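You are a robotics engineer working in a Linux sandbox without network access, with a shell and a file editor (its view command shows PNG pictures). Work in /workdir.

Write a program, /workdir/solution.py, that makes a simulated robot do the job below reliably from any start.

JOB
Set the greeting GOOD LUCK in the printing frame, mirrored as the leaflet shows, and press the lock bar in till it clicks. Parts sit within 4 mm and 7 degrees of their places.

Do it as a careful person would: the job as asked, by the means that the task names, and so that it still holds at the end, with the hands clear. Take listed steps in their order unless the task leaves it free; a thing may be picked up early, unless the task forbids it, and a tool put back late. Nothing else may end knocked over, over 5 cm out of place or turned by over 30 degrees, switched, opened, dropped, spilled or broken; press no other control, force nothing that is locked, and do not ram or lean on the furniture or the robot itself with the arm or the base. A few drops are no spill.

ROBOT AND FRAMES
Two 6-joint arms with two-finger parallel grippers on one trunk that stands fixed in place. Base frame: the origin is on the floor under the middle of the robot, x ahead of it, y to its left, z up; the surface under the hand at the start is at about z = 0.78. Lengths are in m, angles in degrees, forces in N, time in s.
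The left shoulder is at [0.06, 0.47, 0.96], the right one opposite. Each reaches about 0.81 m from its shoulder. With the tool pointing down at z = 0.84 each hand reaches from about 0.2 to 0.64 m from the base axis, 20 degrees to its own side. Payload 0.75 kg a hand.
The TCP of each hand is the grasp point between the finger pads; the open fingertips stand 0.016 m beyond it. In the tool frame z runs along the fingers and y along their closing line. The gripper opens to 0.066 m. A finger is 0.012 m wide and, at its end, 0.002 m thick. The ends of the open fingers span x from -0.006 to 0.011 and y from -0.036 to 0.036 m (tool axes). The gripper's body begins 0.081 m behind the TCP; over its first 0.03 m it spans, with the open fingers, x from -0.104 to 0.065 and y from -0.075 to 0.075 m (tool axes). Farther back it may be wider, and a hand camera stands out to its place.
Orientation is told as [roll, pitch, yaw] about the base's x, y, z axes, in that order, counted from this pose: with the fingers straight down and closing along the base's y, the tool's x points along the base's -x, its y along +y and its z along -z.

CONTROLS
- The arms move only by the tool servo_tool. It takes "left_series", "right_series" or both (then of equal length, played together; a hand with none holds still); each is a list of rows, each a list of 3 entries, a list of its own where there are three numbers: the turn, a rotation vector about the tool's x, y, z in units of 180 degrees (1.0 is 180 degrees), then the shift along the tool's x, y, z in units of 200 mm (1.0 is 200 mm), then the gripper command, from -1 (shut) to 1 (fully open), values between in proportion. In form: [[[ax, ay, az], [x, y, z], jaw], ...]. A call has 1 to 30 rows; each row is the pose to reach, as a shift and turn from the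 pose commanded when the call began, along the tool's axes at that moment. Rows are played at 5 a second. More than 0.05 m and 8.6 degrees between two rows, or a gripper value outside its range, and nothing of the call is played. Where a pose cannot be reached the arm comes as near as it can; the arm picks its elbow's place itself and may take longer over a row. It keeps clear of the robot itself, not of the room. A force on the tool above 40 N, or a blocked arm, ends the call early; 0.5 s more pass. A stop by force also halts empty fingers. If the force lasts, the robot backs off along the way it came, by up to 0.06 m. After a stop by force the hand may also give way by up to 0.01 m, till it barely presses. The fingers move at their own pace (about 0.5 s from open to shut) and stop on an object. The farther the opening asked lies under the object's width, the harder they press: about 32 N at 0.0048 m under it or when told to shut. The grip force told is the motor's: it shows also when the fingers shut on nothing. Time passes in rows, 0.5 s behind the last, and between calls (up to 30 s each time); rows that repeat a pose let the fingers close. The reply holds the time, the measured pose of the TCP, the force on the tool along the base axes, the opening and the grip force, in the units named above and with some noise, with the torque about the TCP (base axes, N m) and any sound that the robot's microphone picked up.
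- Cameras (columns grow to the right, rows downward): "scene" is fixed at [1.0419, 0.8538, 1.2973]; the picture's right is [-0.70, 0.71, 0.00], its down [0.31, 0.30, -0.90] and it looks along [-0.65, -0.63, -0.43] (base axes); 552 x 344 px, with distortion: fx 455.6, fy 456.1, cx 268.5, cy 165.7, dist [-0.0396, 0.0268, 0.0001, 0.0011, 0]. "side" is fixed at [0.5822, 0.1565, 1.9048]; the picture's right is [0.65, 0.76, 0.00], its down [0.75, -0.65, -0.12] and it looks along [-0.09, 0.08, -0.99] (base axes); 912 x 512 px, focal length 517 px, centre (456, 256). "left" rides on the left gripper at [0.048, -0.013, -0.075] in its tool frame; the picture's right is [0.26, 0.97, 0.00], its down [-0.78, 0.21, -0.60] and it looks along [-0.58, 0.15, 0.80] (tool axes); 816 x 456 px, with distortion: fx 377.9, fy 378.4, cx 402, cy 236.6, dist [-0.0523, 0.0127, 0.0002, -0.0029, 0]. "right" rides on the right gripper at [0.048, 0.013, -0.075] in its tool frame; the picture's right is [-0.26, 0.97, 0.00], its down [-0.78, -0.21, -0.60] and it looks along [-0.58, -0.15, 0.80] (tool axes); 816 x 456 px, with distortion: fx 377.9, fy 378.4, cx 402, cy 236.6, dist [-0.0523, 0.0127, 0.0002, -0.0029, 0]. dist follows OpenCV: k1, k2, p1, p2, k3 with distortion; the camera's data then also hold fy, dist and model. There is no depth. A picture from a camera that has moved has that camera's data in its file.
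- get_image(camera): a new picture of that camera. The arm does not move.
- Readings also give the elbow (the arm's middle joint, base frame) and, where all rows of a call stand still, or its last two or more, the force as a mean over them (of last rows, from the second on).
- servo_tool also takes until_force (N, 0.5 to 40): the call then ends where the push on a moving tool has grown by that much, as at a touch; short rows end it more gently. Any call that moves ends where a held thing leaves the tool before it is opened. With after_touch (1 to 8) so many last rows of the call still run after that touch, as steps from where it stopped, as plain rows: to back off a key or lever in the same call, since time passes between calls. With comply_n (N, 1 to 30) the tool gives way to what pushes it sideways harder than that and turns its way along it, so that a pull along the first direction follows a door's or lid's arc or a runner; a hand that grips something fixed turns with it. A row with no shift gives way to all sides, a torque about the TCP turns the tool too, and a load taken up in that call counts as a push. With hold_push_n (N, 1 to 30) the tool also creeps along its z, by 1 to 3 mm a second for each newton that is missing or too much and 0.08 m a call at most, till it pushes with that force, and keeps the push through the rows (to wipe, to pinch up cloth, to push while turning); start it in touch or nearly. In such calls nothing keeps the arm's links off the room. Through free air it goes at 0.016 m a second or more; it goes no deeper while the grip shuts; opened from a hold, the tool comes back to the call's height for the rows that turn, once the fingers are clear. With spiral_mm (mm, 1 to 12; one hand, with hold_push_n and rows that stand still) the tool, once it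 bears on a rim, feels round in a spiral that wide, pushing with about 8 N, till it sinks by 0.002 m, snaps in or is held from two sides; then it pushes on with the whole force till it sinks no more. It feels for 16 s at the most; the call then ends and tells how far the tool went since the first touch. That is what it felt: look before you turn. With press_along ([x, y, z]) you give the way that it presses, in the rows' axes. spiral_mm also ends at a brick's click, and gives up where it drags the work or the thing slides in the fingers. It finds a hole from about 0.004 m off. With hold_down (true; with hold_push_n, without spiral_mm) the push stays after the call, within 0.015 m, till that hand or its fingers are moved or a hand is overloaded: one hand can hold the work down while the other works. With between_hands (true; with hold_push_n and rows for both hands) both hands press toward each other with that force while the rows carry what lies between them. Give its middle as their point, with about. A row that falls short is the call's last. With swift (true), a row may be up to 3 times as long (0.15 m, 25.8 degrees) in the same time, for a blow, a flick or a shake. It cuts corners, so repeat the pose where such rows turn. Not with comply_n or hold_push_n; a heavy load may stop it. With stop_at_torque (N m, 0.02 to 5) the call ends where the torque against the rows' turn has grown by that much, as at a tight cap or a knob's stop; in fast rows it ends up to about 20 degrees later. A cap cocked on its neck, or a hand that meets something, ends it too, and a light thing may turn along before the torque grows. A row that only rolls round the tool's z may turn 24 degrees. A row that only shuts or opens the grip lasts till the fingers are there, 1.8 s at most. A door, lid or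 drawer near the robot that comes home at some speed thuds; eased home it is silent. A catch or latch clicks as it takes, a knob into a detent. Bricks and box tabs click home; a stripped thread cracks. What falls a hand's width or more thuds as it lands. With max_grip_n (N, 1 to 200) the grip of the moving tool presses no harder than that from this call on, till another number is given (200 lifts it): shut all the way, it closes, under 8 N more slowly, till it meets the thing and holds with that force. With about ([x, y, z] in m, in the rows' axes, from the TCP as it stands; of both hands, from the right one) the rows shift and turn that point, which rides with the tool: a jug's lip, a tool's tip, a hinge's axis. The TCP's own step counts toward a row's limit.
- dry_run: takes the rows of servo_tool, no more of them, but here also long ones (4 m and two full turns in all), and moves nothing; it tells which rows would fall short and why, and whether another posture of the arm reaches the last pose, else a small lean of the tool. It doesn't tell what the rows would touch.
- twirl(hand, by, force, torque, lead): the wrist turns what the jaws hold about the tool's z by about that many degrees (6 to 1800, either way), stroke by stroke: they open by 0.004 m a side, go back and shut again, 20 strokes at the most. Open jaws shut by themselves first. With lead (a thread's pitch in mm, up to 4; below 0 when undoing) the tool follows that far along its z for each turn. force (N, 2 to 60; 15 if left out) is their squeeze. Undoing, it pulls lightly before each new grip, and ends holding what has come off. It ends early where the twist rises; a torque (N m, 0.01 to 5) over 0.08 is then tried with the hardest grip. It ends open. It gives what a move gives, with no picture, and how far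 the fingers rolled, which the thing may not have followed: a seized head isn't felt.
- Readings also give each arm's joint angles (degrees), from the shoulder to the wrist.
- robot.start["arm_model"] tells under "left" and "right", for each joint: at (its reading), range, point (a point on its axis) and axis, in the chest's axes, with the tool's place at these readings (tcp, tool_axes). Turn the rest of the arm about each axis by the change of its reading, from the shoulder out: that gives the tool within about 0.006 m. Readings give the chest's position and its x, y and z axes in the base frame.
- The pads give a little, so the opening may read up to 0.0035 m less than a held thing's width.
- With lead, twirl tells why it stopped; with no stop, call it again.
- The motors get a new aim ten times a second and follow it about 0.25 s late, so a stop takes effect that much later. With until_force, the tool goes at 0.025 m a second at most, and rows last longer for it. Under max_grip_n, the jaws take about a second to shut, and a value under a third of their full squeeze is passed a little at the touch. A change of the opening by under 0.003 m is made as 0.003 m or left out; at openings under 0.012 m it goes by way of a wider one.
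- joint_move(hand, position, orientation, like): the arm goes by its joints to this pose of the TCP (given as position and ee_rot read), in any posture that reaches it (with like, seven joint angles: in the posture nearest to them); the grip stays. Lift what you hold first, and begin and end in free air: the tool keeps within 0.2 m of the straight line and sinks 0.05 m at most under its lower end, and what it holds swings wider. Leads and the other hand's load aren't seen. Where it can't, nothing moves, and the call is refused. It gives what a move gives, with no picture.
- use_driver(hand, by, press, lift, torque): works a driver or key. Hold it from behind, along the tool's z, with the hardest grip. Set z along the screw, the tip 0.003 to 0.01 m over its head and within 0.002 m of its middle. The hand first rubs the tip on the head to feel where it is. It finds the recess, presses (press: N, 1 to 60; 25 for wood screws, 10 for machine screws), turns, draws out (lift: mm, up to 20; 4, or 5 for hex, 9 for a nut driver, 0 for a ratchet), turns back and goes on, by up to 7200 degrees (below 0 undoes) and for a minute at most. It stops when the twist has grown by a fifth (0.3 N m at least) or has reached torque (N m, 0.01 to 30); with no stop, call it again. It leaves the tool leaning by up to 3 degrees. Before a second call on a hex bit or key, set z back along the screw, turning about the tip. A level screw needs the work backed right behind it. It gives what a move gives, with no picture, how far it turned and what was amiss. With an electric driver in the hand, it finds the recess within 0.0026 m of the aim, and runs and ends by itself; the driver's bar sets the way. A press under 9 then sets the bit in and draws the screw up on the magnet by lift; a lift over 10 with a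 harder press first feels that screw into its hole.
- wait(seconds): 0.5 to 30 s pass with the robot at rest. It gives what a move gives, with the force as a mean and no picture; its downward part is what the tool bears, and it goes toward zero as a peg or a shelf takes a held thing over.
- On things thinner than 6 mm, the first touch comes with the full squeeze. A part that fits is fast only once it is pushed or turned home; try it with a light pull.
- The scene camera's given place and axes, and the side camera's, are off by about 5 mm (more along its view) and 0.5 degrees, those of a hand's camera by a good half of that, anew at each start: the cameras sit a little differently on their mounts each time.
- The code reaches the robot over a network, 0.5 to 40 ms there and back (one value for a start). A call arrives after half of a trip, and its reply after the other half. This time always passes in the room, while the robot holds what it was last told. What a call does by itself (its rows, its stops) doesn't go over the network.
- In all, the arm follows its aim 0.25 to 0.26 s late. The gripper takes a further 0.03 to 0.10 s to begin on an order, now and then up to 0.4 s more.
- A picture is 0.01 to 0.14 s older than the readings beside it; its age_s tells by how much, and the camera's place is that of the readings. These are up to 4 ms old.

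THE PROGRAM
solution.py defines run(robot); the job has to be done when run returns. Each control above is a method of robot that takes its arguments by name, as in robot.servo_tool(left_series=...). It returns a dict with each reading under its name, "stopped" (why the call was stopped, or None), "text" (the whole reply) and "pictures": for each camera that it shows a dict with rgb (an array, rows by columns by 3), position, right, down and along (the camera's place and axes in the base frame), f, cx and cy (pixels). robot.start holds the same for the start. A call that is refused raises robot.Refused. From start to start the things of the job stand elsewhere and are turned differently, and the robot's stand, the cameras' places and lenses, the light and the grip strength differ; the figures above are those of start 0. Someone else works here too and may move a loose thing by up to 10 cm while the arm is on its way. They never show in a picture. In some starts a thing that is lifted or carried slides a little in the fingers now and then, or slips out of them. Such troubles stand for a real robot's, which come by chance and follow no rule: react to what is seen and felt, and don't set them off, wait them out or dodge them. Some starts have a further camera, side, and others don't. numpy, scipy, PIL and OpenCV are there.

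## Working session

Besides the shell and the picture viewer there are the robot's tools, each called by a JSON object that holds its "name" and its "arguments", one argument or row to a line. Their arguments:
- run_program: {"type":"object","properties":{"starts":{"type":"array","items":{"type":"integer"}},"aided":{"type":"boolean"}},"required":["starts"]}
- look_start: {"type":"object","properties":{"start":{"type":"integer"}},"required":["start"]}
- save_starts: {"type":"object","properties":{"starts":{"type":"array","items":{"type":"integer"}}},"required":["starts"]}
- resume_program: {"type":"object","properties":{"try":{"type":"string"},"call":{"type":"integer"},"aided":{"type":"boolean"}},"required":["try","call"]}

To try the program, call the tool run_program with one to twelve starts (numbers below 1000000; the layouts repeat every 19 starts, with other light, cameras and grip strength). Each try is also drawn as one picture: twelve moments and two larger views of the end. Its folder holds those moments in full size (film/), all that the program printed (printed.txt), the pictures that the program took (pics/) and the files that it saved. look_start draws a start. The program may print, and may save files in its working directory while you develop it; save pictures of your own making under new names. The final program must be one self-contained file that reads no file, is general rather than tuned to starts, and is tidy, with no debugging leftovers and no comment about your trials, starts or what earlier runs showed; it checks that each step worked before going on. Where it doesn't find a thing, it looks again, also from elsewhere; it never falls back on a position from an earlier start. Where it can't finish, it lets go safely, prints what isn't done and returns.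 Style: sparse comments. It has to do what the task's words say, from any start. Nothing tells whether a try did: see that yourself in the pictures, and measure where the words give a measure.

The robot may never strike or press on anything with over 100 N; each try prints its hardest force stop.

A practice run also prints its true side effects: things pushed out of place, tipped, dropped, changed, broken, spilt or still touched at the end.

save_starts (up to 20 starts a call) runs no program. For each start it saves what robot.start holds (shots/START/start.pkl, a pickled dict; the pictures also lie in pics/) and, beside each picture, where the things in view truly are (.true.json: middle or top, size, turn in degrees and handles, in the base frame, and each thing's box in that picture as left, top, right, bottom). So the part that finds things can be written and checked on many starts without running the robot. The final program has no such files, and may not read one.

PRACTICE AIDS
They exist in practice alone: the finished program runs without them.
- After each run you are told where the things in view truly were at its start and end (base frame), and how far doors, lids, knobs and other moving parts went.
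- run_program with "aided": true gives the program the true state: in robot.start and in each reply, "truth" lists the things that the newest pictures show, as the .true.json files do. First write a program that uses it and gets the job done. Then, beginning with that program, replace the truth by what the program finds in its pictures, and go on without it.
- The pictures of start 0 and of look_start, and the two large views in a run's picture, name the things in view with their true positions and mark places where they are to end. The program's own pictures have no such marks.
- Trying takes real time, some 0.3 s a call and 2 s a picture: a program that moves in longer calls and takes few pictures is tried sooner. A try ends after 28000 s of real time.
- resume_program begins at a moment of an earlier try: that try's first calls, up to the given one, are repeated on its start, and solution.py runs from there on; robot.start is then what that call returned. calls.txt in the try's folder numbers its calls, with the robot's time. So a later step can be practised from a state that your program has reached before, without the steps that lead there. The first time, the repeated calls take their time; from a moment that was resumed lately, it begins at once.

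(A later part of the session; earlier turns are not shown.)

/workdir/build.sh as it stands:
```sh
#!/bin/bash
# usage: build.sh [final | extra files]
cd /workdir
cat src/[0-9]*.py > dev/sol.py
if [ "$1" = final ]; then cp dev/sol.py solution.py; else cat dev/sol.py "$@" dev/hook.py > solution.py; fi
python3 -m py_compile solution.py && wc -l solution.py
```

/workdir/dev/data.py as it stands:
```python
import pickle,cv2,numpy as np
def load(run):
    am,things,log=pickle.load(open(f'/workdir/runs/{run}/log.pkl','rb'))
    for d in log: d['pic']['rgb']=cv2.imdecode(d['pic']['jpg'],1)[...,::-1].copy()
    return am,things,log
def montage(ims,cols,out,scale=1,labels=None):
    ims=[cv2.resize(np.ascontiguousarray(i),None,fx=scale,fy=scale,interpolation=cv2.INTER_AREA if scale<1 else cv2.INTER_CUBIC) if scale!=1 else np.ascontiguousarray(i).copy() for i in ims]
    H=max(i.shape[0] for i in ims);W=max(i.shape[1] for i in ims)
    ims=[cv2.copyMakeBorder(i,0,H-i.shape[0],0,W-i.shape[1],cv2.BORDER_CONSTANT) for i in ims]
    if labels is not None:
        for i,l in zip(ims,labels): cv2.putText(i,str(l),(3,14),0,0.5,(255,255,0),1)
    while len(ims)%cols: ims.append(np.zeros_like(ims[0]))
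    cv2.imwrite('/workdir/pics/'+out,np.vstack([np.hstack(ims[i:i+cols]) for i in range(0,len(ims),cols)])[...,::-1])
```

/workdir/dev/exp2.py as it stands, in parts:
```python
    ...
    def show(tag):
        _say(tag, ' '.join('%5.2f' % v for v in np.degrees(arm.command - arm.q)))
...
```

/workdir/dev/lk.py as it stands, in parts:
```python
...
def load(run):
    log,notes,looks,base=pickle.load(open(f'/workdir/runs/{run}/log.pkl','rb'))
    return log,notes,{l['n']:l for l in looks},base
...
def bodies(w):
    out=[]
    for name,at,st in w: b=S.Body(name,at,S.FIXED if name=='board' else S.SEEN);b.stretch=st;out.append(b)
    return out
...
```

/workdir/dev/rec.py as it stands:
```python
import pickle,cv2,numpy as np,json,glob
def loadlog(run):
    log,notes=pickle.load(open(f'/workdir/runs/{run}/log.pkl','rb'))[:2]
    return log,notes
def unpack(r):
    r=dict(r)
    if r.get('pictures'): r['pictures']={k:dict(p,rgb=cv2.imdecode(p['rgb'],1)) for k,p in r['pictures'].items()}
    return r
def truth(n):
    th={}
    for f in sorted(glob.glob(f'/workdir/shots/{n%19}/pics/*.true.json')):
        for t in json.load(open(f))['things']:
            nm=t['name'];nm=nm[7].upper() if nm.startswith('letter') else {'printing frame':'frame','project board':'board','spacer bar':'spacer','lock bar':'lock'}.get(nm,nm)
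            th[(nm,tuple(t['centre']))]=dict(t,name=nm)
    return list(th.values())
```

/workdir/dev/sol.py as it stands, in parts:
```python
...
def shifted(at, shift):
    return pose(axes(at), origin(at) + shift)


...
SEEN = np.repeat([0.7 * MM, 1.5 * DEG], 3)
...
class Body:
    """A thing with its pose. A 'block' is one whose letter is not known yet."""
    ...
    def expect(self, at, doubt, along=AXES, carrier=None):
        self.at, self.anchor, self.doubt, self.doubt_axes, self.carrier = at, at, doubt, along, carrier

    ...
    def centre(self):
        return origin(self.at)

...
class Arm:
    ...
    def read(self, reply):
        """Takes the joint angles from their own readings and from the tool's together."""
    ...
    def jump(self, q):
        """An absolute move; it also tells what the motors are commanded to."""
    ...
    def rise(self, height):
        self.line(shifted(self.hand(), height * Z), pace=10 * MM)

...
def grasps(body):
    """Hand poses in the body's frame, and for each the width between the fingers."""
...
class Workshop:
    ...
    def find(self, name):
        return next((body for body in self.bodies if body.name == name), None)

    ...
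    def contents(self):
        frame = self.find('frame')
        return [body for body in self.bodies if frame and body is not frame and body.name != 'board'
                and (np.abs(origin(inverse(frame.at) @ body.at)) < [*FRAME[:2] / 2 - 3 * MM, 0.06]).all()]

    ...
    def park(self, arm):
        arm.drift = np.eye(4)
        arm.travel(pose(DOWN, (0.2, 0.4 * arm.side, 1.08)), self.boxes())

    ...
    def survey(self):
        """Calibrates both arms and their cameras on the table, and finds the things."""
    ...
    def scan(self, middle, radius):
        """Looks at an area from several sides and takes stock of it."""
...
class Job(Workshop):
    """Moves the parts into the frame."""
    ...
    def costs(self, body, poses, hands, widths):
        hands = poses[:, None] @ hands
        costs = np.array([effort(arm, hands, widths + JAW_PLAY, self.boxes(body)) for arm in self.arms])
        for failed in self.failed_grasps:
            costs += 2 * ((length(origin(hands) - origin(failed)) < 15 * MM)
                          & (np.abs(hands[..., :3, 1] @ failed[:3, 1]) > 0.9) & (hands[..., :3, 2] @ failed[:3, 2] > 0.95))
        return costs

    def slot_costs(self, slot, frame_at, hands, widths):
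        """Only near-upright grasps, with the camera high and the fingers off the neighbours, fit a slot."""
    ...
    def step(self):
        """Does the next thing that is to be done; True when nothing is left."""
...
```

{"name": "resume_program", "arguments": {
  "try": "010_start11",
  "call": 388,
  "aided": true
}}

```text
start 11: the program ran to its end; ended at 699 s after 27 calls; force stops 0; side effects: none; picture: runs/013_start11/film.png
truly, at the start (base frame, m): printing frame middle [0.434, 0.119, 0.797], turned 56.0 degrees; letter g block middle [0.364, -0.004, 0.801], turned -130.0 degrees; letter o block middle [0.362, -0.149, 0.801], turned 152.0 degrees; letter o block middle [0.311, 0.291, 0.801], turned 104.0 degrees; letter d block middle [0.365, -0.085, 0.801], turned 10.0 degrees; letter l block middle [0.323, 0.331, 0.801], turned 170.0 degrees; letter u block middle [0.331, 0.184, 0.801], turned 172.0 degrees; letter c block middle [0.384, 0.317, 0.801], turned 69.0 degrees; letter k block middle [0.455, -0.063, 0.801], turned -27.0 degrees; spacer bar middle [0.279, 0.152, 0.797], turned -89.0 degrees; lock bar middle [0.273, -0.162, 0.798], turned 113.0 degrees; letter p block middle [0.413, -0.126, 0.801], turned -89.0 degrees; project board middle [0.35, 0.089, 0.784], turned -91.0 degrees; letter q block middle [0.294, 0.243, 0.801], turned -99.0 degrees; letter t block middle [0.358, 0.242, 0.801], turned -84.0 degrees; paper towel middle [0.62, -0.104, 0.784], its own corners [[0.525, -0.026, 0.785], [0.512, -0.163, 0.784], [0.716, -0.183, 0.785], [0.729, -0.046, 0.787]], 100% lying open
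truly, at the end (base frame, m): printing frame middle [0.432, 0.139, 0.797], turned 56.0 degrees; letter g block middle [0.426, 0.183, 0.806], turned 56.0 degrees; letter o block middle [0.413, 0.165, 0.806], turned 56.0 degrees; letter o block middle [0.4, 0.145, 0.806], turned -124.0 degrees; letter d block middle [0.388, 0.127, 0.806], turned 56.0 degrees; letter l block middle [0.462, 0.161, 0.806], turned 56.0 degrees; letter u block middle [0.451, 0.143, 0.806], turned 56.0 degrees; letter c block middle [0.438, 0.124, 0.806], turned 56.0 degrees; letter k block middle [0.427, 0.103, 0.806], turned 56.0 degrees; spacer bar middle [0.425, 0.144, 0.802], turned 56.0 degrees; lock bar middle [0.273, -0.163, 0.797], turned 113.0 degrees; letter p block middle [0.413, -0.126, 0.801], turned -89.0 degrees; project board middle [0.35, 0.089, 0.784], turned -91.0 degrees; letter q block middle [0.294, 0.243, 0.801], turned -99.0 degrees; leaflet middle [0.37, 0.627, 0.913], turned -86.0 degrees; letter t block middle [0.358, 0.242, 0.801], turned -84.0 degrees
                          ~~~^^^^^^
  File "solution.py", line 1765, in step
    self.move(sorted(parts, key=lambda body: -body.at[2, 2]), slot)
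    ~~~~~~~~~^^^^^^^^^^^^^^^^^^^^^^^^^^^^^^^^^^^^^^^^^^^^^^^^^^^^^^
  File "solution.py", line 1743, in move
    planned = self.plan(body, slot if body in candidates else None)
  File "solution.py", line 1818, in <lambda>
    setattr(cls, name, lambda self, *a, **k: f(old, self, *a, **k))
                                             ~^^^^^^^^^^^^^^^^^^^^
  File "solution.py", line 1875, in _
    t = _time.process_time(); r = old(self, body, *a, **k)
                                  ~~~^^^^^^^^^^^^^^^^^^^^^
  File "solution.py", line 1559, in plan
    goals = self.stages(body, 1) if slot is None else frame.at @ slot_poses(slot)
                                                      ^^^^^^^^
AttributeError: 'NoneType' object has no attribute 'at'

cpu 25 calls 28 pics 10
```

```bash
cd /workdir && head -5 runs/013_start11/trace.txt | cut -c1-400; cd dev && cat > show.py <<'EOF'
# show.py run n1 n2 ...: raw pictures
from lk import *
log,notes,looks,base=load(sys.argv[1])
ns=[int(n) for n in sys.argv[2:]] or [k+base for k,c in enumerate(log) if c[0]=='get_image']
montage([(next(iter(unpack(log[n-base][2])['pictures'].values()))['rgb']/255.)**.8*255 for n in ns] and [((next(iter(unpack(log[n-base][2])['pictures'].values()))['rgb']/255.)**.8*255).astype(np.uint8) for n in ns],3,'m.png',.65,[str(n) for n in ns])
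EOF
python3 show.py 013_start11
```

```text
 390   638    line 40  [-0.2  1.7  1.7  0.2 -0.1  0.1] F [-0.  1. -6.]
 404   663 stock 15s 5 board(348,90,5 T0) spacer(420,134,24 T5) lock(266,-164,18 T88) P(411,-125,20 T1) T(356,242,20 T0) Q(291,244,20 T0) K(425,104,26 T0) O(399,146,25 T0) C(436,125,26 T4) O(411,165,25 T1) U(449,143,25 T2) D(386,128,26 T1) G(424,184,26 T0) L(460,162,25 T2)
 415   699 stock 9s 5 board(348,90,5 T0) spacer(420,134,24 T5) lock(267,-164,18 T86) P(411,-125,20 T1) T(356,242,20 T0) Q(291,244,20 T0) K(425,104,26 T0) O(399,146,25 T0) C(436,125,26 T4) O(411,165,25 T1) U(449,143,25 T2) D(386,128,26 T1) G(424,184,26 T0) L(460,162,25 T2)
 415   699 STEP
 415   699 Traceback (most recent call last):
```

View /workdir/pics/m.png

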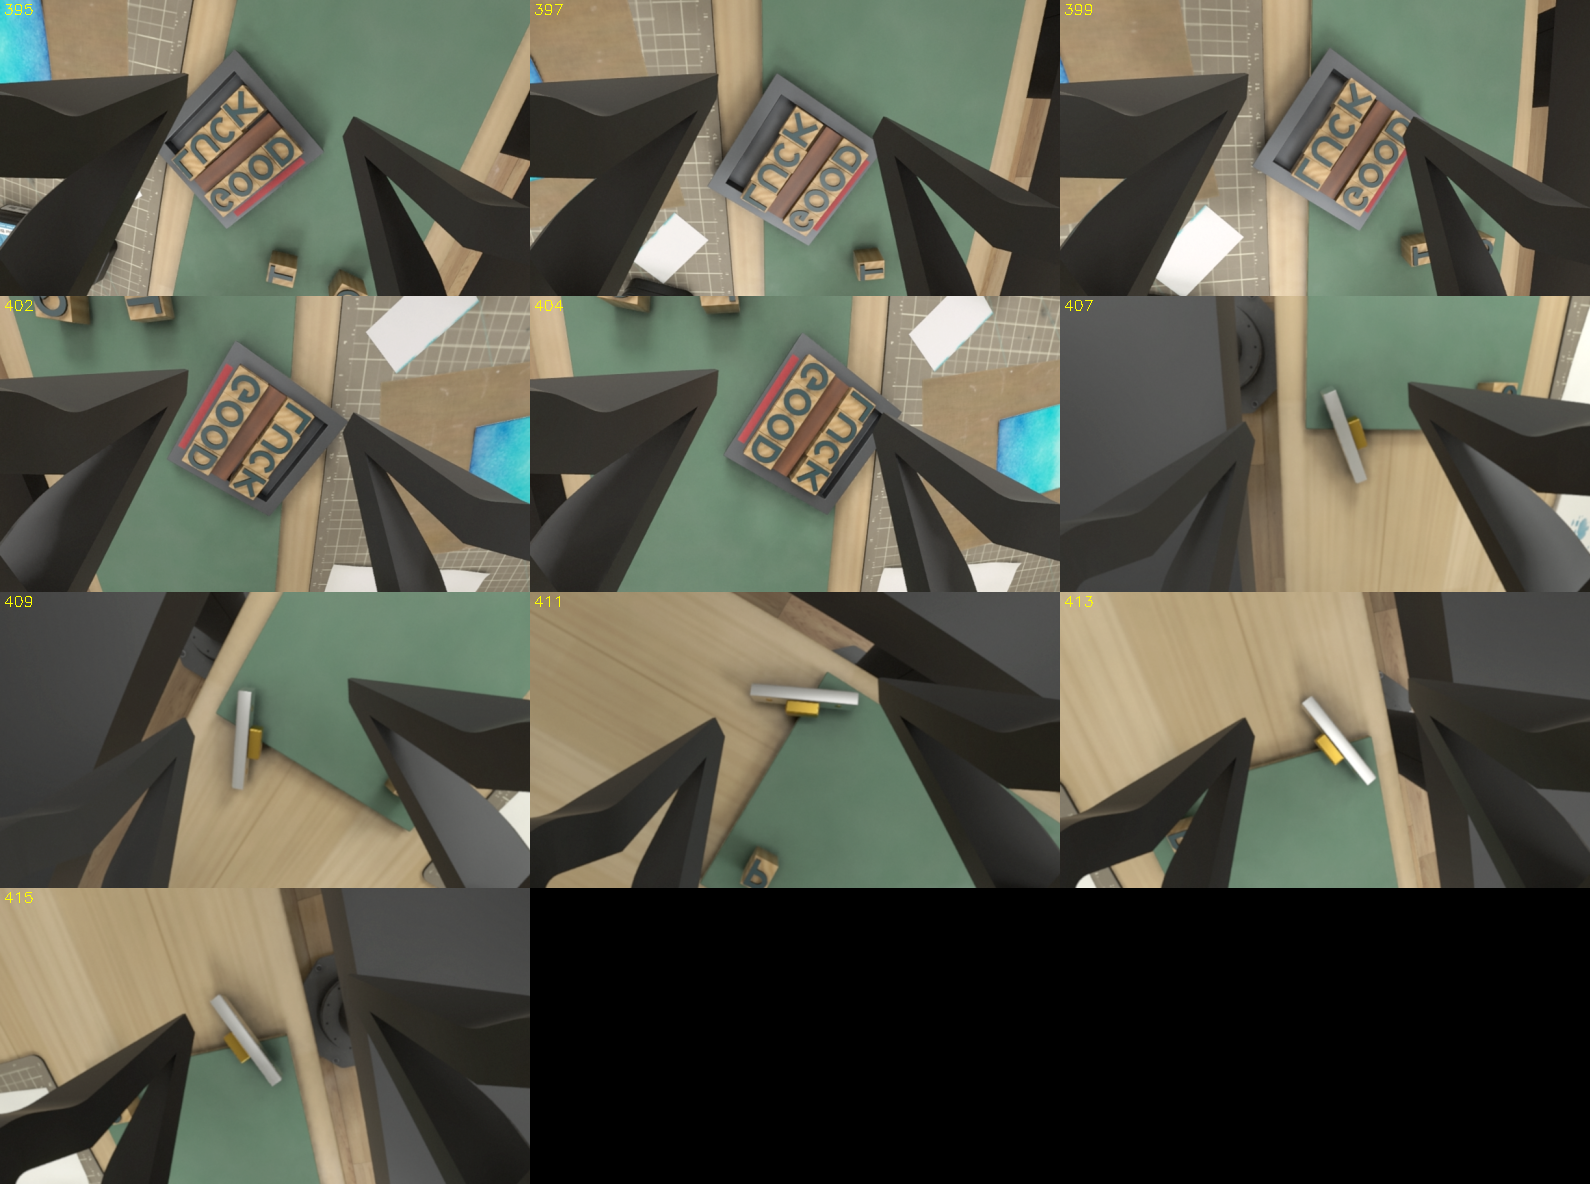

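```bash
cd /workdir && cat > dev/exp3.py <<'EOF'

RESUME = ('010_start11', 388)
def run(robot):
    job = Job(robot); job.survey()
    r = robot.wait(seconds=0.5)
    for a in job.arms: a.read(r)
    job.active.rise(0.04)
    for a in job.arms: a.jump(a.q)
    d = np.r_[(np.array([.4305, .140]) - job.find('frame').centre[:2]), 0]
    for b in job.contents() + [job.find('frame')]: b.expect(shifted(b.at, d), SEEN)
    job.scan(job.find('frame').centre, 0.07)
    job.scan(job.find('lock').centre, 0.07)
    while not job.step(): pass
    job.park(job.active)
EOF
./build.sh dev/exp3.py
```

```text
1899 solution.py
```

{"name": "resume_program", "arguments": {
  "try": "010_start11",
  "call": 388,
  "aided": true
}}

```text
start 11: the program ran to its end; ended at 701 s after 27 calls; force stops 0; side effects: none; picture: runs/014_start11/film.png
truly, at the start (base frame, m): printing frame middle [0.434, 0.119, 0.797], turned 56.0 degrees; letter g block middle [0.364, -0.004, 0.801], turned -130.0 degrees; letter o block middle [0.362, -0.149, 0.801], turned 152.0 degrees; letter o block middle [0.311, 0.291, 0.801], turned 104.0 degrees; letter d block middle [0.365, -0.085, 0.801], turned 10.0 degrees; letter l block middle [0.323, 0.331, 0.801], turned 170.0 degrees; letter u block middle [0.331, 0.184, 0.801], turned 172.0 degrees; letter c block middle [0.384, 0.317, 0.801], turned 69.0 degrees; letter k block middle [0.455, -0.063, 0.801], turned -27.0 degrees; spacer bar middle [0.279, 0.152, 0.797], turned -89.0 degrees; lock bar middle [0.273, -0.162, 0.798], turned 113.0 degrees; letter p block middle [0.413, -0.126, 0.801], turned -89.0 degrees; project board middle [0.35, 0.089, 0.784], turned -91.0 degrees; letter q block middle [0.294,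 0.243, 0.801], turned -99.0 degrees; letter t block middle [0.358, 0.242, 0.801], turned -84.0 degrees; paper towel middle [0.62, -0.104, 0.784], its own corners [[0.525, -0.026, 0.785], [0.512, -0.163, 0.784], [0.716, -0.183, 0.785], [0.729, -0.046, 0.787]], 100% lying open
truly, at the end (base frame, m): printing frame middle [0.432, 0.139, 0.797], turned 56.0 degrees; letter g block middle [0.426, 0.183, 0.806], turned 56.0 degrees; letter o block middle [0.413, 0.165, 0.806], turned 56.0 degrees; letter o block middle [0.4, 0.145, 0.806], turned -124.0 degrees; letter d block middle [0.388, 0.127, 0.806], turned 56.0 degrees; letter l block middle [0.462, 0.161, 0.806], turned 56.0 degrees; letter u block middle [0.451, 0.143, 0.806], turned 56.0 degrees; letter c block middle [0.438, 0.124, 0.806], turned 56.0 degrees; letter k block middle [0.427, 0.103, 0.806], turned 56.0 degrees; spacer bar middle [0.425, 0.144, 0.802], turned 56.0 degrees; lock bar middle [0.273, -0.163, 0.797], turned 113.0 degrees; letter p block middle [0.413, -0.126, 0.801], turned -89.0 degrees; project board middle [0.35, 0.089, 0.784], turned -91.0 degrees; letter q block middle [0.294, 0.243, 0.801], turned -99.0 degrees; leaflet middle [0.37, 0.627, 0.913], turned -86.0 degrees; letter t block middle [0.358, 0.242, 0.801], turned -84.0 degrees
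n run
    try: _run(p)
         ~~~~^^^
  File "solution.py", line 1788, in run
    while not job.step(): pass
              ~~~~~~~~^^
  File "solution.py", line 1820, in <lambda>
    setattr(cls, name, lambda self, *a, **k: f(old, self, *a, **k))
                                             ~^^^^^^^^^^^^^^^^^^^^
  File "solution.py", line 1882, in _
    _pk.dump(_state(self), open('state_%d.pkl' % _n(), 'wb')); _say('STEP'); return old(self)
                                                                                    ~~~^^^^^^
  File "solution.py", line 1765, in step
    self.move(sorted(parts, key=lambda body: -body.at[2, 2]), slot)
    ~~~~~~~~~^^^^^^^^^^^^^^^^^^^^^^^^^^^^^^^^^^^^^^^^^^^^^^^^^^^^^^
  File "solution.py", line 1749, in move
    raise Lost(f'there is no way to move the {candidates[0].name}', candidates[0].centre)
<run_path>.Lost: there is no way to move the lock

cpu 59 calls 28 pics 10
```

```bash
cd /workdir && cut -c1-230 runs/014_start11/trace.txt | head -80
```

```text
 390   638    line 40  [-0.4  1.4  0.8  0.1 -0.1  0.1] F [ 0.  0. -5.]
 404   663 stock 17s 5 board(348,90,5 T0) frame(430,140,14 T0) spacer(423,145,23 T2) lock(266,-164,18 T88) D(386,128,25 T1) O(411,166,25 T0) K(425,104,25 T1) U(449,143,26 T3) P(411,-125,20 T1) T(356,242,20 T0) G(424,184,26 T3) Q(2
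 415   701 stock 13s 5 board(348,90,5 T0) frame(430,140,14 T0) spacer(423,145,23 T2) lock(266,-164,19 T86) D(386,128,25 T1) O(411,166,25 T0) K(425,104,25 T1) U(449,143,26 T3) P(411,-125,20 T1) T(356,242,20 T0) G(424,184,26 T3) Q(2
 415   701 STEP
 415   701 Traceback (most recent call last):
  File "solution.py", line 1895, in run
    try: _run(p)
         ~~~~^^^
  File "solution.py", line 1788, in run
    while not job.step(): pass
              ~~~~~~~~^^
  File "solution.py", line 1820, in <lambda>
    setattr(cls, name, lambda self, *a, **k: f(old, self, *a, **k))
                                             ~^^^^^^^^^^^^^^^^^^^^
  File "solution.py", line 1882, in _
    _pk.dump(_state(self), open('state_%d.pkl' % _n(), 'wb')); _say('STEP'); return old(self)
                                                                                    ~~~^^^^^^
  File "solution.py", line 1765, in step
    self.move(sorted(parts, key=lambda body: -body.at[2, 2]), slot)
    ~~~~~~~~~^^^^^^^^^^^^^^^^^^^^^^^^^^^^^^^^^^^^^^^^^^^^^^^^^^^^^^
  File "solution.py", line 1749, in move
    raise Lost(f'there is no way to move the {candidates[0].name}', candidates[0].centre)
<run_path>.Lost: there is no way to move the lock
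```

```bash
cd /workdir/dev && cat > st.py <<'EOF'
import sys,pickle,glob,time,numpy as np
import sol as S
np.set_printoptions(precision=2,suppress=True,linewidth=200)
class R: pass
rb=R();rb.start=pickle.load(open('/workdir/shots/0/start.pkl','rb'))
def job_at(run,n=None):
    n=n or max(int(f.split('_')[-1][:-4]) for f in glob.glob(f'/workdir/runs/{run}/state_*.pkl'))
    st=pickle.load(open(f'/workdir/runs/{run}/state_{n}.pkl','rb'));job=S.Job(rb)
    for a,d in zip(job.arms,st['arms']): a.__dict__.update(d)
    for name,at,stretch in st['bodies']:
        b=S.Body(name,at,S.FIXED if name=='board' else S.SEEN);b.stretch=stretch;job.bodies.append(b)
    job.active=next((a for a in job.arms if a.name==st['active']),None);job.__dict__.update(st['other']);return job
EOF
cat > t7.py <<'EOF'
from st import *
job=job_at('014_start11');b=job.find('lock');print(b.at)
H,W=S.grasps(b);c=job.costs(b,b.at[None],H,W);s=job.slot_costs(9,job.find('frame').at,H,W)
for k in range(len(H)):
    if np.isfinite(c[:,0,k]).any() or np.isfinite(s[:,:,k]).any(): print(k,W[k],H[k,:3,1],H[k,:3,2],c[:,0,k],s[:,:,k].ravel())
EOF
python3 t7.py
```

```text
[[-0.39  0.    0.92  0.27]
 [ 0.9  -0.2   0.38 -0.16]
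 [ 0.18  0.98  0.07  0.8 ]
 [ 0.    0.    0.    1.  ]]
21 0.0274 [-1.  0.  0.] [ 0.   -0.13 -0.99] [inf inf] [ inf 0.39  inf  inf]
22 0.0274 [-1.  0.  0.] [ 0. -0. -1.] [inf inf] [ inf 0.12  inf  inf]
27 0.0274 [1. 0. 0.] [ 0.  0. -1.] [inf inf] [0.12  inf  inf  inf]
28 0.0274 [1. 0. 0.] [ 0.    0.13 -0.99] [inf inf] [0.39  inf  inf  inf]
52 0.0218 [ 0.  0. -1.] [-0.87 -0.5   0.  ] [ inf 1.45] [inf inf inf inf]
53 0.0218 [ 0.  0. -1.] [-0.79 -0.61  0.  ] [1.82 1.02] [inf inf inf inf]
54 0.0218 [ 0.  0. -1.] [-0.71 -0.71  0.  ] [inf 0.7] [inf inf inf inf]
55 0.0218 [ 0.  0. -1.] [-0.61 -0.79  0.  ] [ inf 0.45] [inf inf inf inf]
56 0.0218 [ 0.  0. -1.] [-0.5  -0.87  0.  ] [ inf 0.27] [inf inf inf inf]
57 0.0218 [ 0.  0. -1.] [-0.38 -0.92  0.  ] [ inf 0.14] [inf inf inf inf]
58 0.0218 [ 0.  0. -1.] [-0.26 -0.97  0.  ] [ inf 0.08] [inf inf inf inf]
59 0.0218 [ 0.  0. -1.] [-0.13 -0.99  0.  ] [inf 0.1] [inf inf inf inf]
60 0.0218 [ 0.  0. -1.] [-0. -1.  0.] [ inf 0.25] [inf inf inf inf]
61 0.0218 [ 0.  0. -1.] [ 0.13 -0.99  0.  ] [ inf 0.53] [inf inf inf inf]
62 0.0218 [ 0.  0. -1.] [ 0.26 -0.97  0.  ] [ inf 0.87] [inf inf inf inf]
63 0.0218 [ 0.  0. -1.] [ 0.38 -0.92  0.  ] [ inf 1.28] [inf inf inf inf]
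64 0.0218 [ 0.  0. -1.] [ 0.5  -0.87  0.  ] [ inf 1.83] [inf inf inf inf]
65 0.0218 [ 0.  0. -1.] [ 0.61 -0.79  0.  ] [ inf 2.44] [inf inf inf inf]
66 0.0218 [ 0.  0. -1.] [ 0.71 -0.71  0.  ] [ inf 3.25] [inf inf inf inf]
84 0.0218 [0. 0. 1.] [ 0. -1.  0.] [ inf 0.18] [inf inf inf inf]
85 0.0218 [0. 0. 1.] [ 0.13 -0.99  0.  ] [ inf 0.33] [inf inf inf inf]
86 0.0218 [0. 0. 1.] [ 0.26 -0.97  0.  ] [inf 0.5] [inf inf inf inf]
87 0.0218 [0. 0. 1.] [ 0.38 -0.92  0.  ] [ inf 0.69] [inf inf inf inf]
88 0.0218 [0. 0. 1.] [ 0.5  -0.87  0.  ] [ inf 0.98] [inf inf inf inf]
89 0.0218 [0. 0. 1.] [ 0.61 -0.79  0.  ] [ inf 1.33] [inf inf inf inf]
90 0.0218 [0. 0. 1.] [ 0.71 -0.71  0.  ] [ inf 2.56] [inf inf inf inf]
124 0.0218 [0. 0. 1.] [-0.87 -0.5   0.  ] [ inf 2.77] [inf inf inf inf]
125 0.0218 [0. 0. 1.] [-0.79 -0.61  0.  ] [2.52 2.11] [inf inf inf inf]
126 0.0218 [0. 0. 1.] [-0.71 -0.71  0.  ] [1.68 1.51] [inf inf inf inf]
127 0.0218 [0. 0. 1.] [-0.61 -0.79  0.  ] [1.62 0.98] [inf inf inf inf]
128 0.0218 [0. 0. 1.] [-0.5  -0.87  0.  ] [ inf 0.56] [inf inf inf inf]
129 0.0218 [0. 0. 1.] [-0.38 -0.92  0.  ] [ inf 0.25] [inf inf inf inf]
130 0.0218 [0. 0. 1.] [-0.26 -0.97  0.  ] [ inf 0.09] [inf inf inf inf]
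131 0.0218 [0. 0. 1.] [-0.13 -0.99  0.  ] [ inf 0.09] [inf inf inf inf]
```

```bash
cd /workdir && ls && ls src dev && wc -l src/* && cat build.sh && cat src/1_geom.py src/2_shapes.py
```

```text
__pycache__
build.sh
dev
dump.py
dump2.py
pics
runs
shots
solution.py
src
start0
dev:
006_start4_left_err.pkl
006_start4_lin.pkl
006_start4_poses.pkl
006_start4_right_err.pkl
006_start4_sqrt.pkl
006_start4_srgb.pkl
006_start9_left_err.pkl
006_start9_lin.pkl
006_start9_poses.pkl
006_start9_right_err.pkl
006_start9_sqrt.pkl
006_start9_srgb.pkl
7_job_old.txt
an1.py
an2.py
an3.py
an4.py
an5.py
an6.py
an7.py
an8.py
an9.py
arm0.py
cache_008_start1.pkl
cache_008_start5.pkl
cache_009_start0.pkl
cache_009_start10.pkl
cache_009_start11.pkl
cache_009_start12.pkl
cache_009_start2.pkl
cache_009_start3.pkl
cache_009_start4.pkl
cache_009_start6.pkl
cache_009_start8.pkl
cache_009_start9.pkl
data.py
ed.py
exp1.py
exp2.py
exp3.py
fake.py
fit1.py
fit2.py
fr1.py
fr2.py
fr3.py
fr4.py
gl1.py
glyphs.pkl
hand1.py
hand2.py
hand3.py
hook.py
kin.py
leaf.py
lf1.py
lf2.py
lk.py
o1.txt
o2.txt
o4.txt
o9.txt
rec.py
show.py
sol.py
st.py
surv.py
t1.py
t2.py
t3.py
t4.py
t5.py
t6.py
t7.py
vis0.py
world_0.pkl
world_1.pkl
world_10.pkl
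world_11.pkl
world_12.pkl
world_2.pkl
world_3.pkl
world_4.pkl
world_5.pkl
world_6.pkl
world_8.pkl
world_9.pkl

src:
1_geom.py
2_shapes.py
3_arm.py
4_vision.py
5_find.py
6_plan.py
7_shop.py
8_job.py
  112 src/1_geom.py
  192 src/2_shapes.py
  265 src/3_arm.py
  299 src/4_vision.py
  336 src/5_find.py
  108 src/6_plan.py
  200 src/7_shop.py
  263 src/8_job.py
 1775 total
#!/bin/bash
# usage: build.sh [final | extra files]
cd /workdir
cat src/[0-9]*.py > dev/sol.py
if [ "$1" = final ]; then cp dev/sol.py solution.py; else cat dev/sol.py "$@" dev/hook.py > solution.py; fi
python3 -m py_compile solution.py && wc -l solution.py
"""Set GOOD LUCK, mirrored, in the printing frame and lock it.

Lengths are in metres and angles in radians. Poses are 4 x 4 matrices, often stacked.
"""
import copy
import itertools

import cv2
import numpy as np
from scipy.linalg import block_diag
from scipy.spatial.transform import Rotation

MM = 1e-3
DEG = np.pi / 180
X, Y, Z = AXES = np.eye(3)
DOWN = np.diag([-1.0, 1.0, -1.0])
TABLE_HEIGHT = 0.78


class Trouble(Exception):
    """A step did not work; the job goes on after a new look."""


# ---------------------------------------------------------------- geometry

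def turn(vector):
    vector = np.asarray(vector, float)
    return Rotation.from_rotvec(vector.reshape(-1, 3)).as_matrix().reshape(vector.shape + (3,))


def about(axis, angle):
    return turn(np.multiply.outer(angle, axis))


def rotvec(matrix):
    return Rotation.from_matrix(matrix.reshape(-1, 3, 3)).as_rotvec().reshape(matrix.shape[:-1])


def transposed(matrix):
    return np.swapaxes(matrix, -1, -2)


def length(vector):
    return np.linalg.norm(vector, axis=-1)


def unit(vector):
    return vector / np.maximum(length(vector), 1e-12)[..., None]


def dot(a, b):
    return (a * b).sum(-1)


def grid(*ranges):
    return np.stack(np.meshgrid(*ranges, indexing='ij'), -1).reshape(-1, len(ranges))


def pose(rotation=AXES, place=(0, 0, 0)):
    rotation, place = np.asarray(rotation, float), np.asarray(place, float)
    result = np.zeros(np.broadcast_shapes(rotation.shape[:-2], place.shape[:-1]) + (4, 4))
    result[..., :3, :3], result[..., :3, 3], result[..., 3, 3] = rotation, place, 1
    return result


def origin(at):
    return at[..., :3, 3]


def axes(at):
    return at[..., :3, :3]


def inverse(at):
    back = transposed(axes(at))
    return pose(back, -dot(back, origin(at)[..., None, :]))


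def apply(at, points):
    return points @ transposed(axes(at)) + origin(at)[..., None, :]


def shifted(at, shift):
    return pose(axes(at), origin(at) + shift)


def nudged(at, step):
    """Shift by step[:3] and turn in place by step[3:], along the base axes."""
    return pose(turn(step[..., 3:6]) @ axes(at), origin(at) + step[..., :3])


def step_between(start, end):
    return np.concatenate([origin(end) - origin(start),
                           rotvec(axes(end) @ transposed(axes(start)))], -1)


def box_distance(points, at, half):
    local = np.abs((points - origin(at)) @ axes(at)) - half
    return length(np.maximum(local, 0)) + np.minimum(local.max(-1), 0)


def clearance(points, radii, boxes, far=0.04):
    """The smallest gap between each set of balls and the boxes, up to far."""
    gap = np.full(len(points), far)
    low, high = points.min(1) - np.max(radii), points.max(1) + np.max(radii)
    for at, half in boxes:
        reach = np.abs(axes(at)) @ half + far
        near = ((low < origin(at) + reach) & (high > origin(at) - reach)).all(1)
        if near.any():
            gap[near] = np.minimum(gap[near], (box_distance(points[near], at, half) - radii).min(1))
    return gap


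# ---------------------------------------------------------------- shapes

# The frame's x runs along its rows and its y toward the red stripe; z = 0 is its floor.
ROWS = ('GOOD', 'LUCK')
BOARD = np.array([220, 500, 9]) * MM
LEAFLET, LEAFLET_SLOPE = np.array([304, 420, 1]) * MM, 60 * DEG
FRAME = np.array([115.4, 110, 15.8]) * MM
POCKET = np.array([91.7, 86.3, 11]) * MM
SPACER = np.array([90.1, 15.8, 15.8]) * MM
LOCK = np.array([90, 17.8, 11]) * MM
KNOB = np.array([27.4, 11, 10.8]) * MM
BLOCK_DEPTH, BLOCK_HEIGHT, RELIEF, STROKE = 25.35 * MM, 21 * MM, 2.3 * MM, 4.2


def arc(x, y, a, b, start, end):
    angles = np.linspace(start, end, 25) * DEG
    return list(zip(x + a * np.cos(angles), y + b * np.sin(angles)))


# Each block's width and the middle lines of its mirrored letter, in mm.
LETTERS = {
    'C': (21.8, [arc(0, 0, 7.1, 8.9, -137, 137)]),
    'D': (21.5, [[(7, -11), (7, 11)], [(7, 8.9)] + arc(0.7, 0, 7.6, 8.9, 90, 270) + [(7, -8.9)]]),
    'G': (22.4, [arc(0, 0, 7.45, 8.9, -183, 130), [(-9.4, -0.6), (-0.4, -0.6)]]),
    'K': (25, [[(8.75, -11), (8.75, 11)], [(8.75, -3), (-8.6, 9.3)], [(1.6, 1), (-8.6, -9.7)]]),
    'L': (19.45, [[(5.95, -11), (5.95, 11)], [(5.95, -8.9), (-8, -8.9)]]),
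    'O': (22.95, [arc(0, 0, 7.65, 8.9, 0, 375)]),
    'P': (20.4, [[(6.5, -11), (6.5, 11)], [(6.5, 8.9)] + arc(0.5, 3.6, 6.9, 5.3, 90, 270) + [(6.5, -1.7)]]),
    'Q': (24, [arc(0.2, 0, 8.1, 8.9, 0, 375), [(-0.4, -2.6), (-8.4, -8.7)]]),
    'T': (21, [[(-8.8, 8.9), (8.8, 8.9)], [(0, 8.9), (0, -11)]]),
    'U': (24, [[(-8.2, 11)] + arc(0, -1, 8.2, 7.9, 180, 360) + [(8.2, 11)]]),
}


def draw_letter(letter):
    """The letter at 10 px a millimetre; columns run along x and rows along y."""
    image = np.zeros((280, 280), np.uint8)
    for line in LETTERS[letter][1]:
        line = np.array(line, float)
        across = unit(np.gradient(line, axis=0))[:, ::-1] * [-1, 1] * STROKE / 2
        for k in range(len(line) - 1):
            quad = np.vstack([line[k:k + 2] + across[k:k + 2], (line[k:k + 2] - across[k:k + 2])[::-1]])
            cv2.fillConvexPoly(image, np.round(quad * 10 + 139.5).astype(np.int32), 1)
    return image


class Shape:
    """Solid boxes, and points on edges that a camera can find.

    An edge point has a place, a direction, and a normal and a span for both faces that meet there.
    A ridge shows when one of these faces does; any other edge needs both.
    """

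    def __init__(self, size):
        self.half = np.array(size) / 2
        self.solids, self.rows = [], []

    def line(self, start, end, normals=(Z, Z), spans=(0 * Z, 0 * Z), ridge=True, spacing=4 * MM):
        count = max(3, int(length(end - start) / spacing))
        for share in (np.arange(count) + 1) / (count + 1):
            self.rows.append(np.r_[start + share * (end - start), unit(end - start),
                                   np.ravel(normals), np.ravel(spans), ridge])

    def box(self, centre, size, solid=True, spacing=3.5 * MM):
        half = np.diag(size) / 2
        if solid:
            self.solids.append((np.array(centre, float), np.array(size) / 2))
        for k, a, b in itertools.product(range(3), (-1, 1), (-1, 1)):
            first, second = a * half[k - 1], b * half[k - 2]
            middle = centre + first + second
            self.line(middle - half[k], middle + half[k], (unit(first), unit(second)),
                      (-2 * second, -2 * first), spacing=spacing)
        return self

    def done(self):
        rows = np.array(self.rows)
        self.points, self.directions, self.ridges = rows[:, :3], rows[:, 3:6], rows[:, 18] > 0
        self.normals, self.spans = rows[:, 6:12].reshape(-1, 2, 3), rows[:, 12:18].reshape(-1, 2, 3)
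        self.hull = np.vstack([centre + half * grid(*[np.linspace(-1, 1, 2 + int(h / (8 * MM))) for h in half])
                               for centre, half in self.solids])
        return self


def outline(width, depth, centre):
    corners = centre + np.array([[-1, -1, 0], [1, -1, 0], [1, 1, 0], [-1, 1, 0]]) * [width, depth, 0] / 2
    return zip(corners, np.roll(corners, -1, 0))


def frame_shape():
    shape, wall = Shape(FRAME), (FRAME - POCKET) / 2
    shape.box(Z * (POCKET[2] - FRAME[2] / 2), FRAME, solid=False, spacing=4.5 * MM)
    shape.solids.append((-Z * wall[2], np.r_[FRAME[:2] / 2, wall[2]]))
    for start, end in outline(*POCKET[:2], 0 * Z):
        out, up = unit(start + end), Z * POCKET[2]
        shape.line(start + up, end + up, (Z, -out), (out * wall, -up))
        shape.line(start, end, (Z, -out), (-out * POCKET, up), ridge=False)
        shape.solids.append((out * (POCKET + wall) / 2 + up / 2,
                             np.where(out != 0, wall, np.r_[FRAME[:2], POCKET[2]]) / 2))
    for start, end in outline(80.2 * MM, 6 * MM, np.array([0, 49.05, 11.3]) * MM):
        shape.line(start, end)
    return shape.done()


def lock_shape():
    shape = Shape(LOCK).box(0 * Z, LOCK).box(Z * (LOCK[2] + KNOB[2]) / 2, KNOB)
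    for side in (-1, 1):
        rivet = np.c_[arc(30 * side, 0, 3, 3, 0, 360)[::3], np.full(9, 5.7)] * MM
        for start, end in zip(rivet, rivet[1:]):
            shape.rows.append(np.r_[(start + end) / 2, unit(end - start), Z, Z, np.zeros(6), True])
    return shape.done()


def block_shape(letter):
    size = np.array([LETTERS[letter][0] * MM, BLOCK_DEPTH, BLOCK_HEIGHT])
    shape = Shape(size).box(0 * Z, size)
    contours, _ = cv2.findContours(draw_letter(letter), cv2.RETR_LIST, cv2.CHAIN_APPROX_NONE)
    for contour in contours:
        points = np.c_[(contour[:, 0] - 139.5) / 10 * MM, np.full(len(contour), BLOCK_HEIGHT / 2)]
        for k in range(0, len(points), 20):
            before, here, after = points[k - 7], points[k], points[(k + 7) % len(points)]
            if unit(here - before) @ unit(after - here) > 0.9:
                along = unit(after - before)
                out = np.cross(Z, along)
                shape.rows.append(np.r_[here + Z * RELIEF, along, Z, -out, np.zeros(6), False])
                shape.rows.append(np.r_[here, along, Z, out, np.zeros(6), False])
    return shape.done()


def leaflet_shape():
    """The sheet, from its lower right corner; x runs up its slope."""
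    shape = Shape(LEAFLET)
    shape.solids.append((LEAFLET / 2, LEAFLET / 2))
    for start, end in outline(*LEAFLET[:2], LEAFLET / 2):
        shape.line(start, end, spacing=8 * MM)
    return shape.done()


def plain_shape(size, spacing=3.5 * MM):
    return Shape(size).box(0 * Z, size, spacing=spacing).done()


SHAPES = {'board': plain_shape(BOARD, 8 * MM), 'frame': frame_shape(), 'spacer': plain_shape(SPACER),
          'leaflet': leaflet_shape(), 'lock': lock_shape(), 'block': plain_shape([22.7 * MM] * 3),
          **{letter: block_shape(letter) for letter in LETTERS}}

# How far a pose may be off: shift and turn.
FIXED = np.repeat([0.05 * MM, 0.02 * DEG], 3)
SEEN = np.repeat([0.7 * MM, 1.5 * DEG], 3)
LOOSE = np.repeat([4 * MM, 10 * DEG], 3)
STANDING = np.r_[0.7 * MM, 0.7 * MM, 0.2 * MM, 0.2 * DEG, 0.2 * DEG, 1.5 * DEG]
SLIDING = np.r_[3 * MM, 3 * MM, 0.2 * MM, 0.1 * DEG, 0.1 * DEG, 4 * DEG]
HELD = np.r_[MM, 0.4 * MM, MM, 0.7 * DEG, 1.5 * DEG, 0.7 * DEG]
SLIPPED = np.r_[4 * MM, 0.4 * MM, 4 * MM, 1.5 * DEG, 10 * DEG, DEG]


class Body:
    """A thing with its pose. A 'block' is one whose letter is not known yet."""

    def __init__(self, name, at, doubt=LOOSE):
        self.name, self.shape, self.stretch = name, SHAPES.get(name), np.ones(3)
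        self.expect(at, doubt)

    def expect(self, at, doubt, along=AXES, carrier=None):
        self.at, self.anchor, self.doubt, self.doubt_axes, self.carrier = at, at, doubt, along, carrier

    @property
    def expected(self):
        """Where it should be, given how far its carrier has moved."""
        return self.carrier.at @ inverse(self.carrier.anchor) @ self.anchor if self.carrier else self.anchor

    def relabel(self, turned):
        """The same box in the same place, with other axes."""
        self.stretch = self.stretch @ np.abs(turned)
        self.expect(self.at @ pose(turned), self.doubt)

    @property
    def centre(self):
        return origin(self.at)

    @property
    def half(self):
        return self.shape.half * self.stretch

    @property
    def hull(self):
        return self.shape.hull * self.stretch

    def boxes(self, at=None):
        at = self.at if at is None else at
        return [(at @ pose(place=centre), half * self.stretch) for centre, half in self.shape.solids]
```

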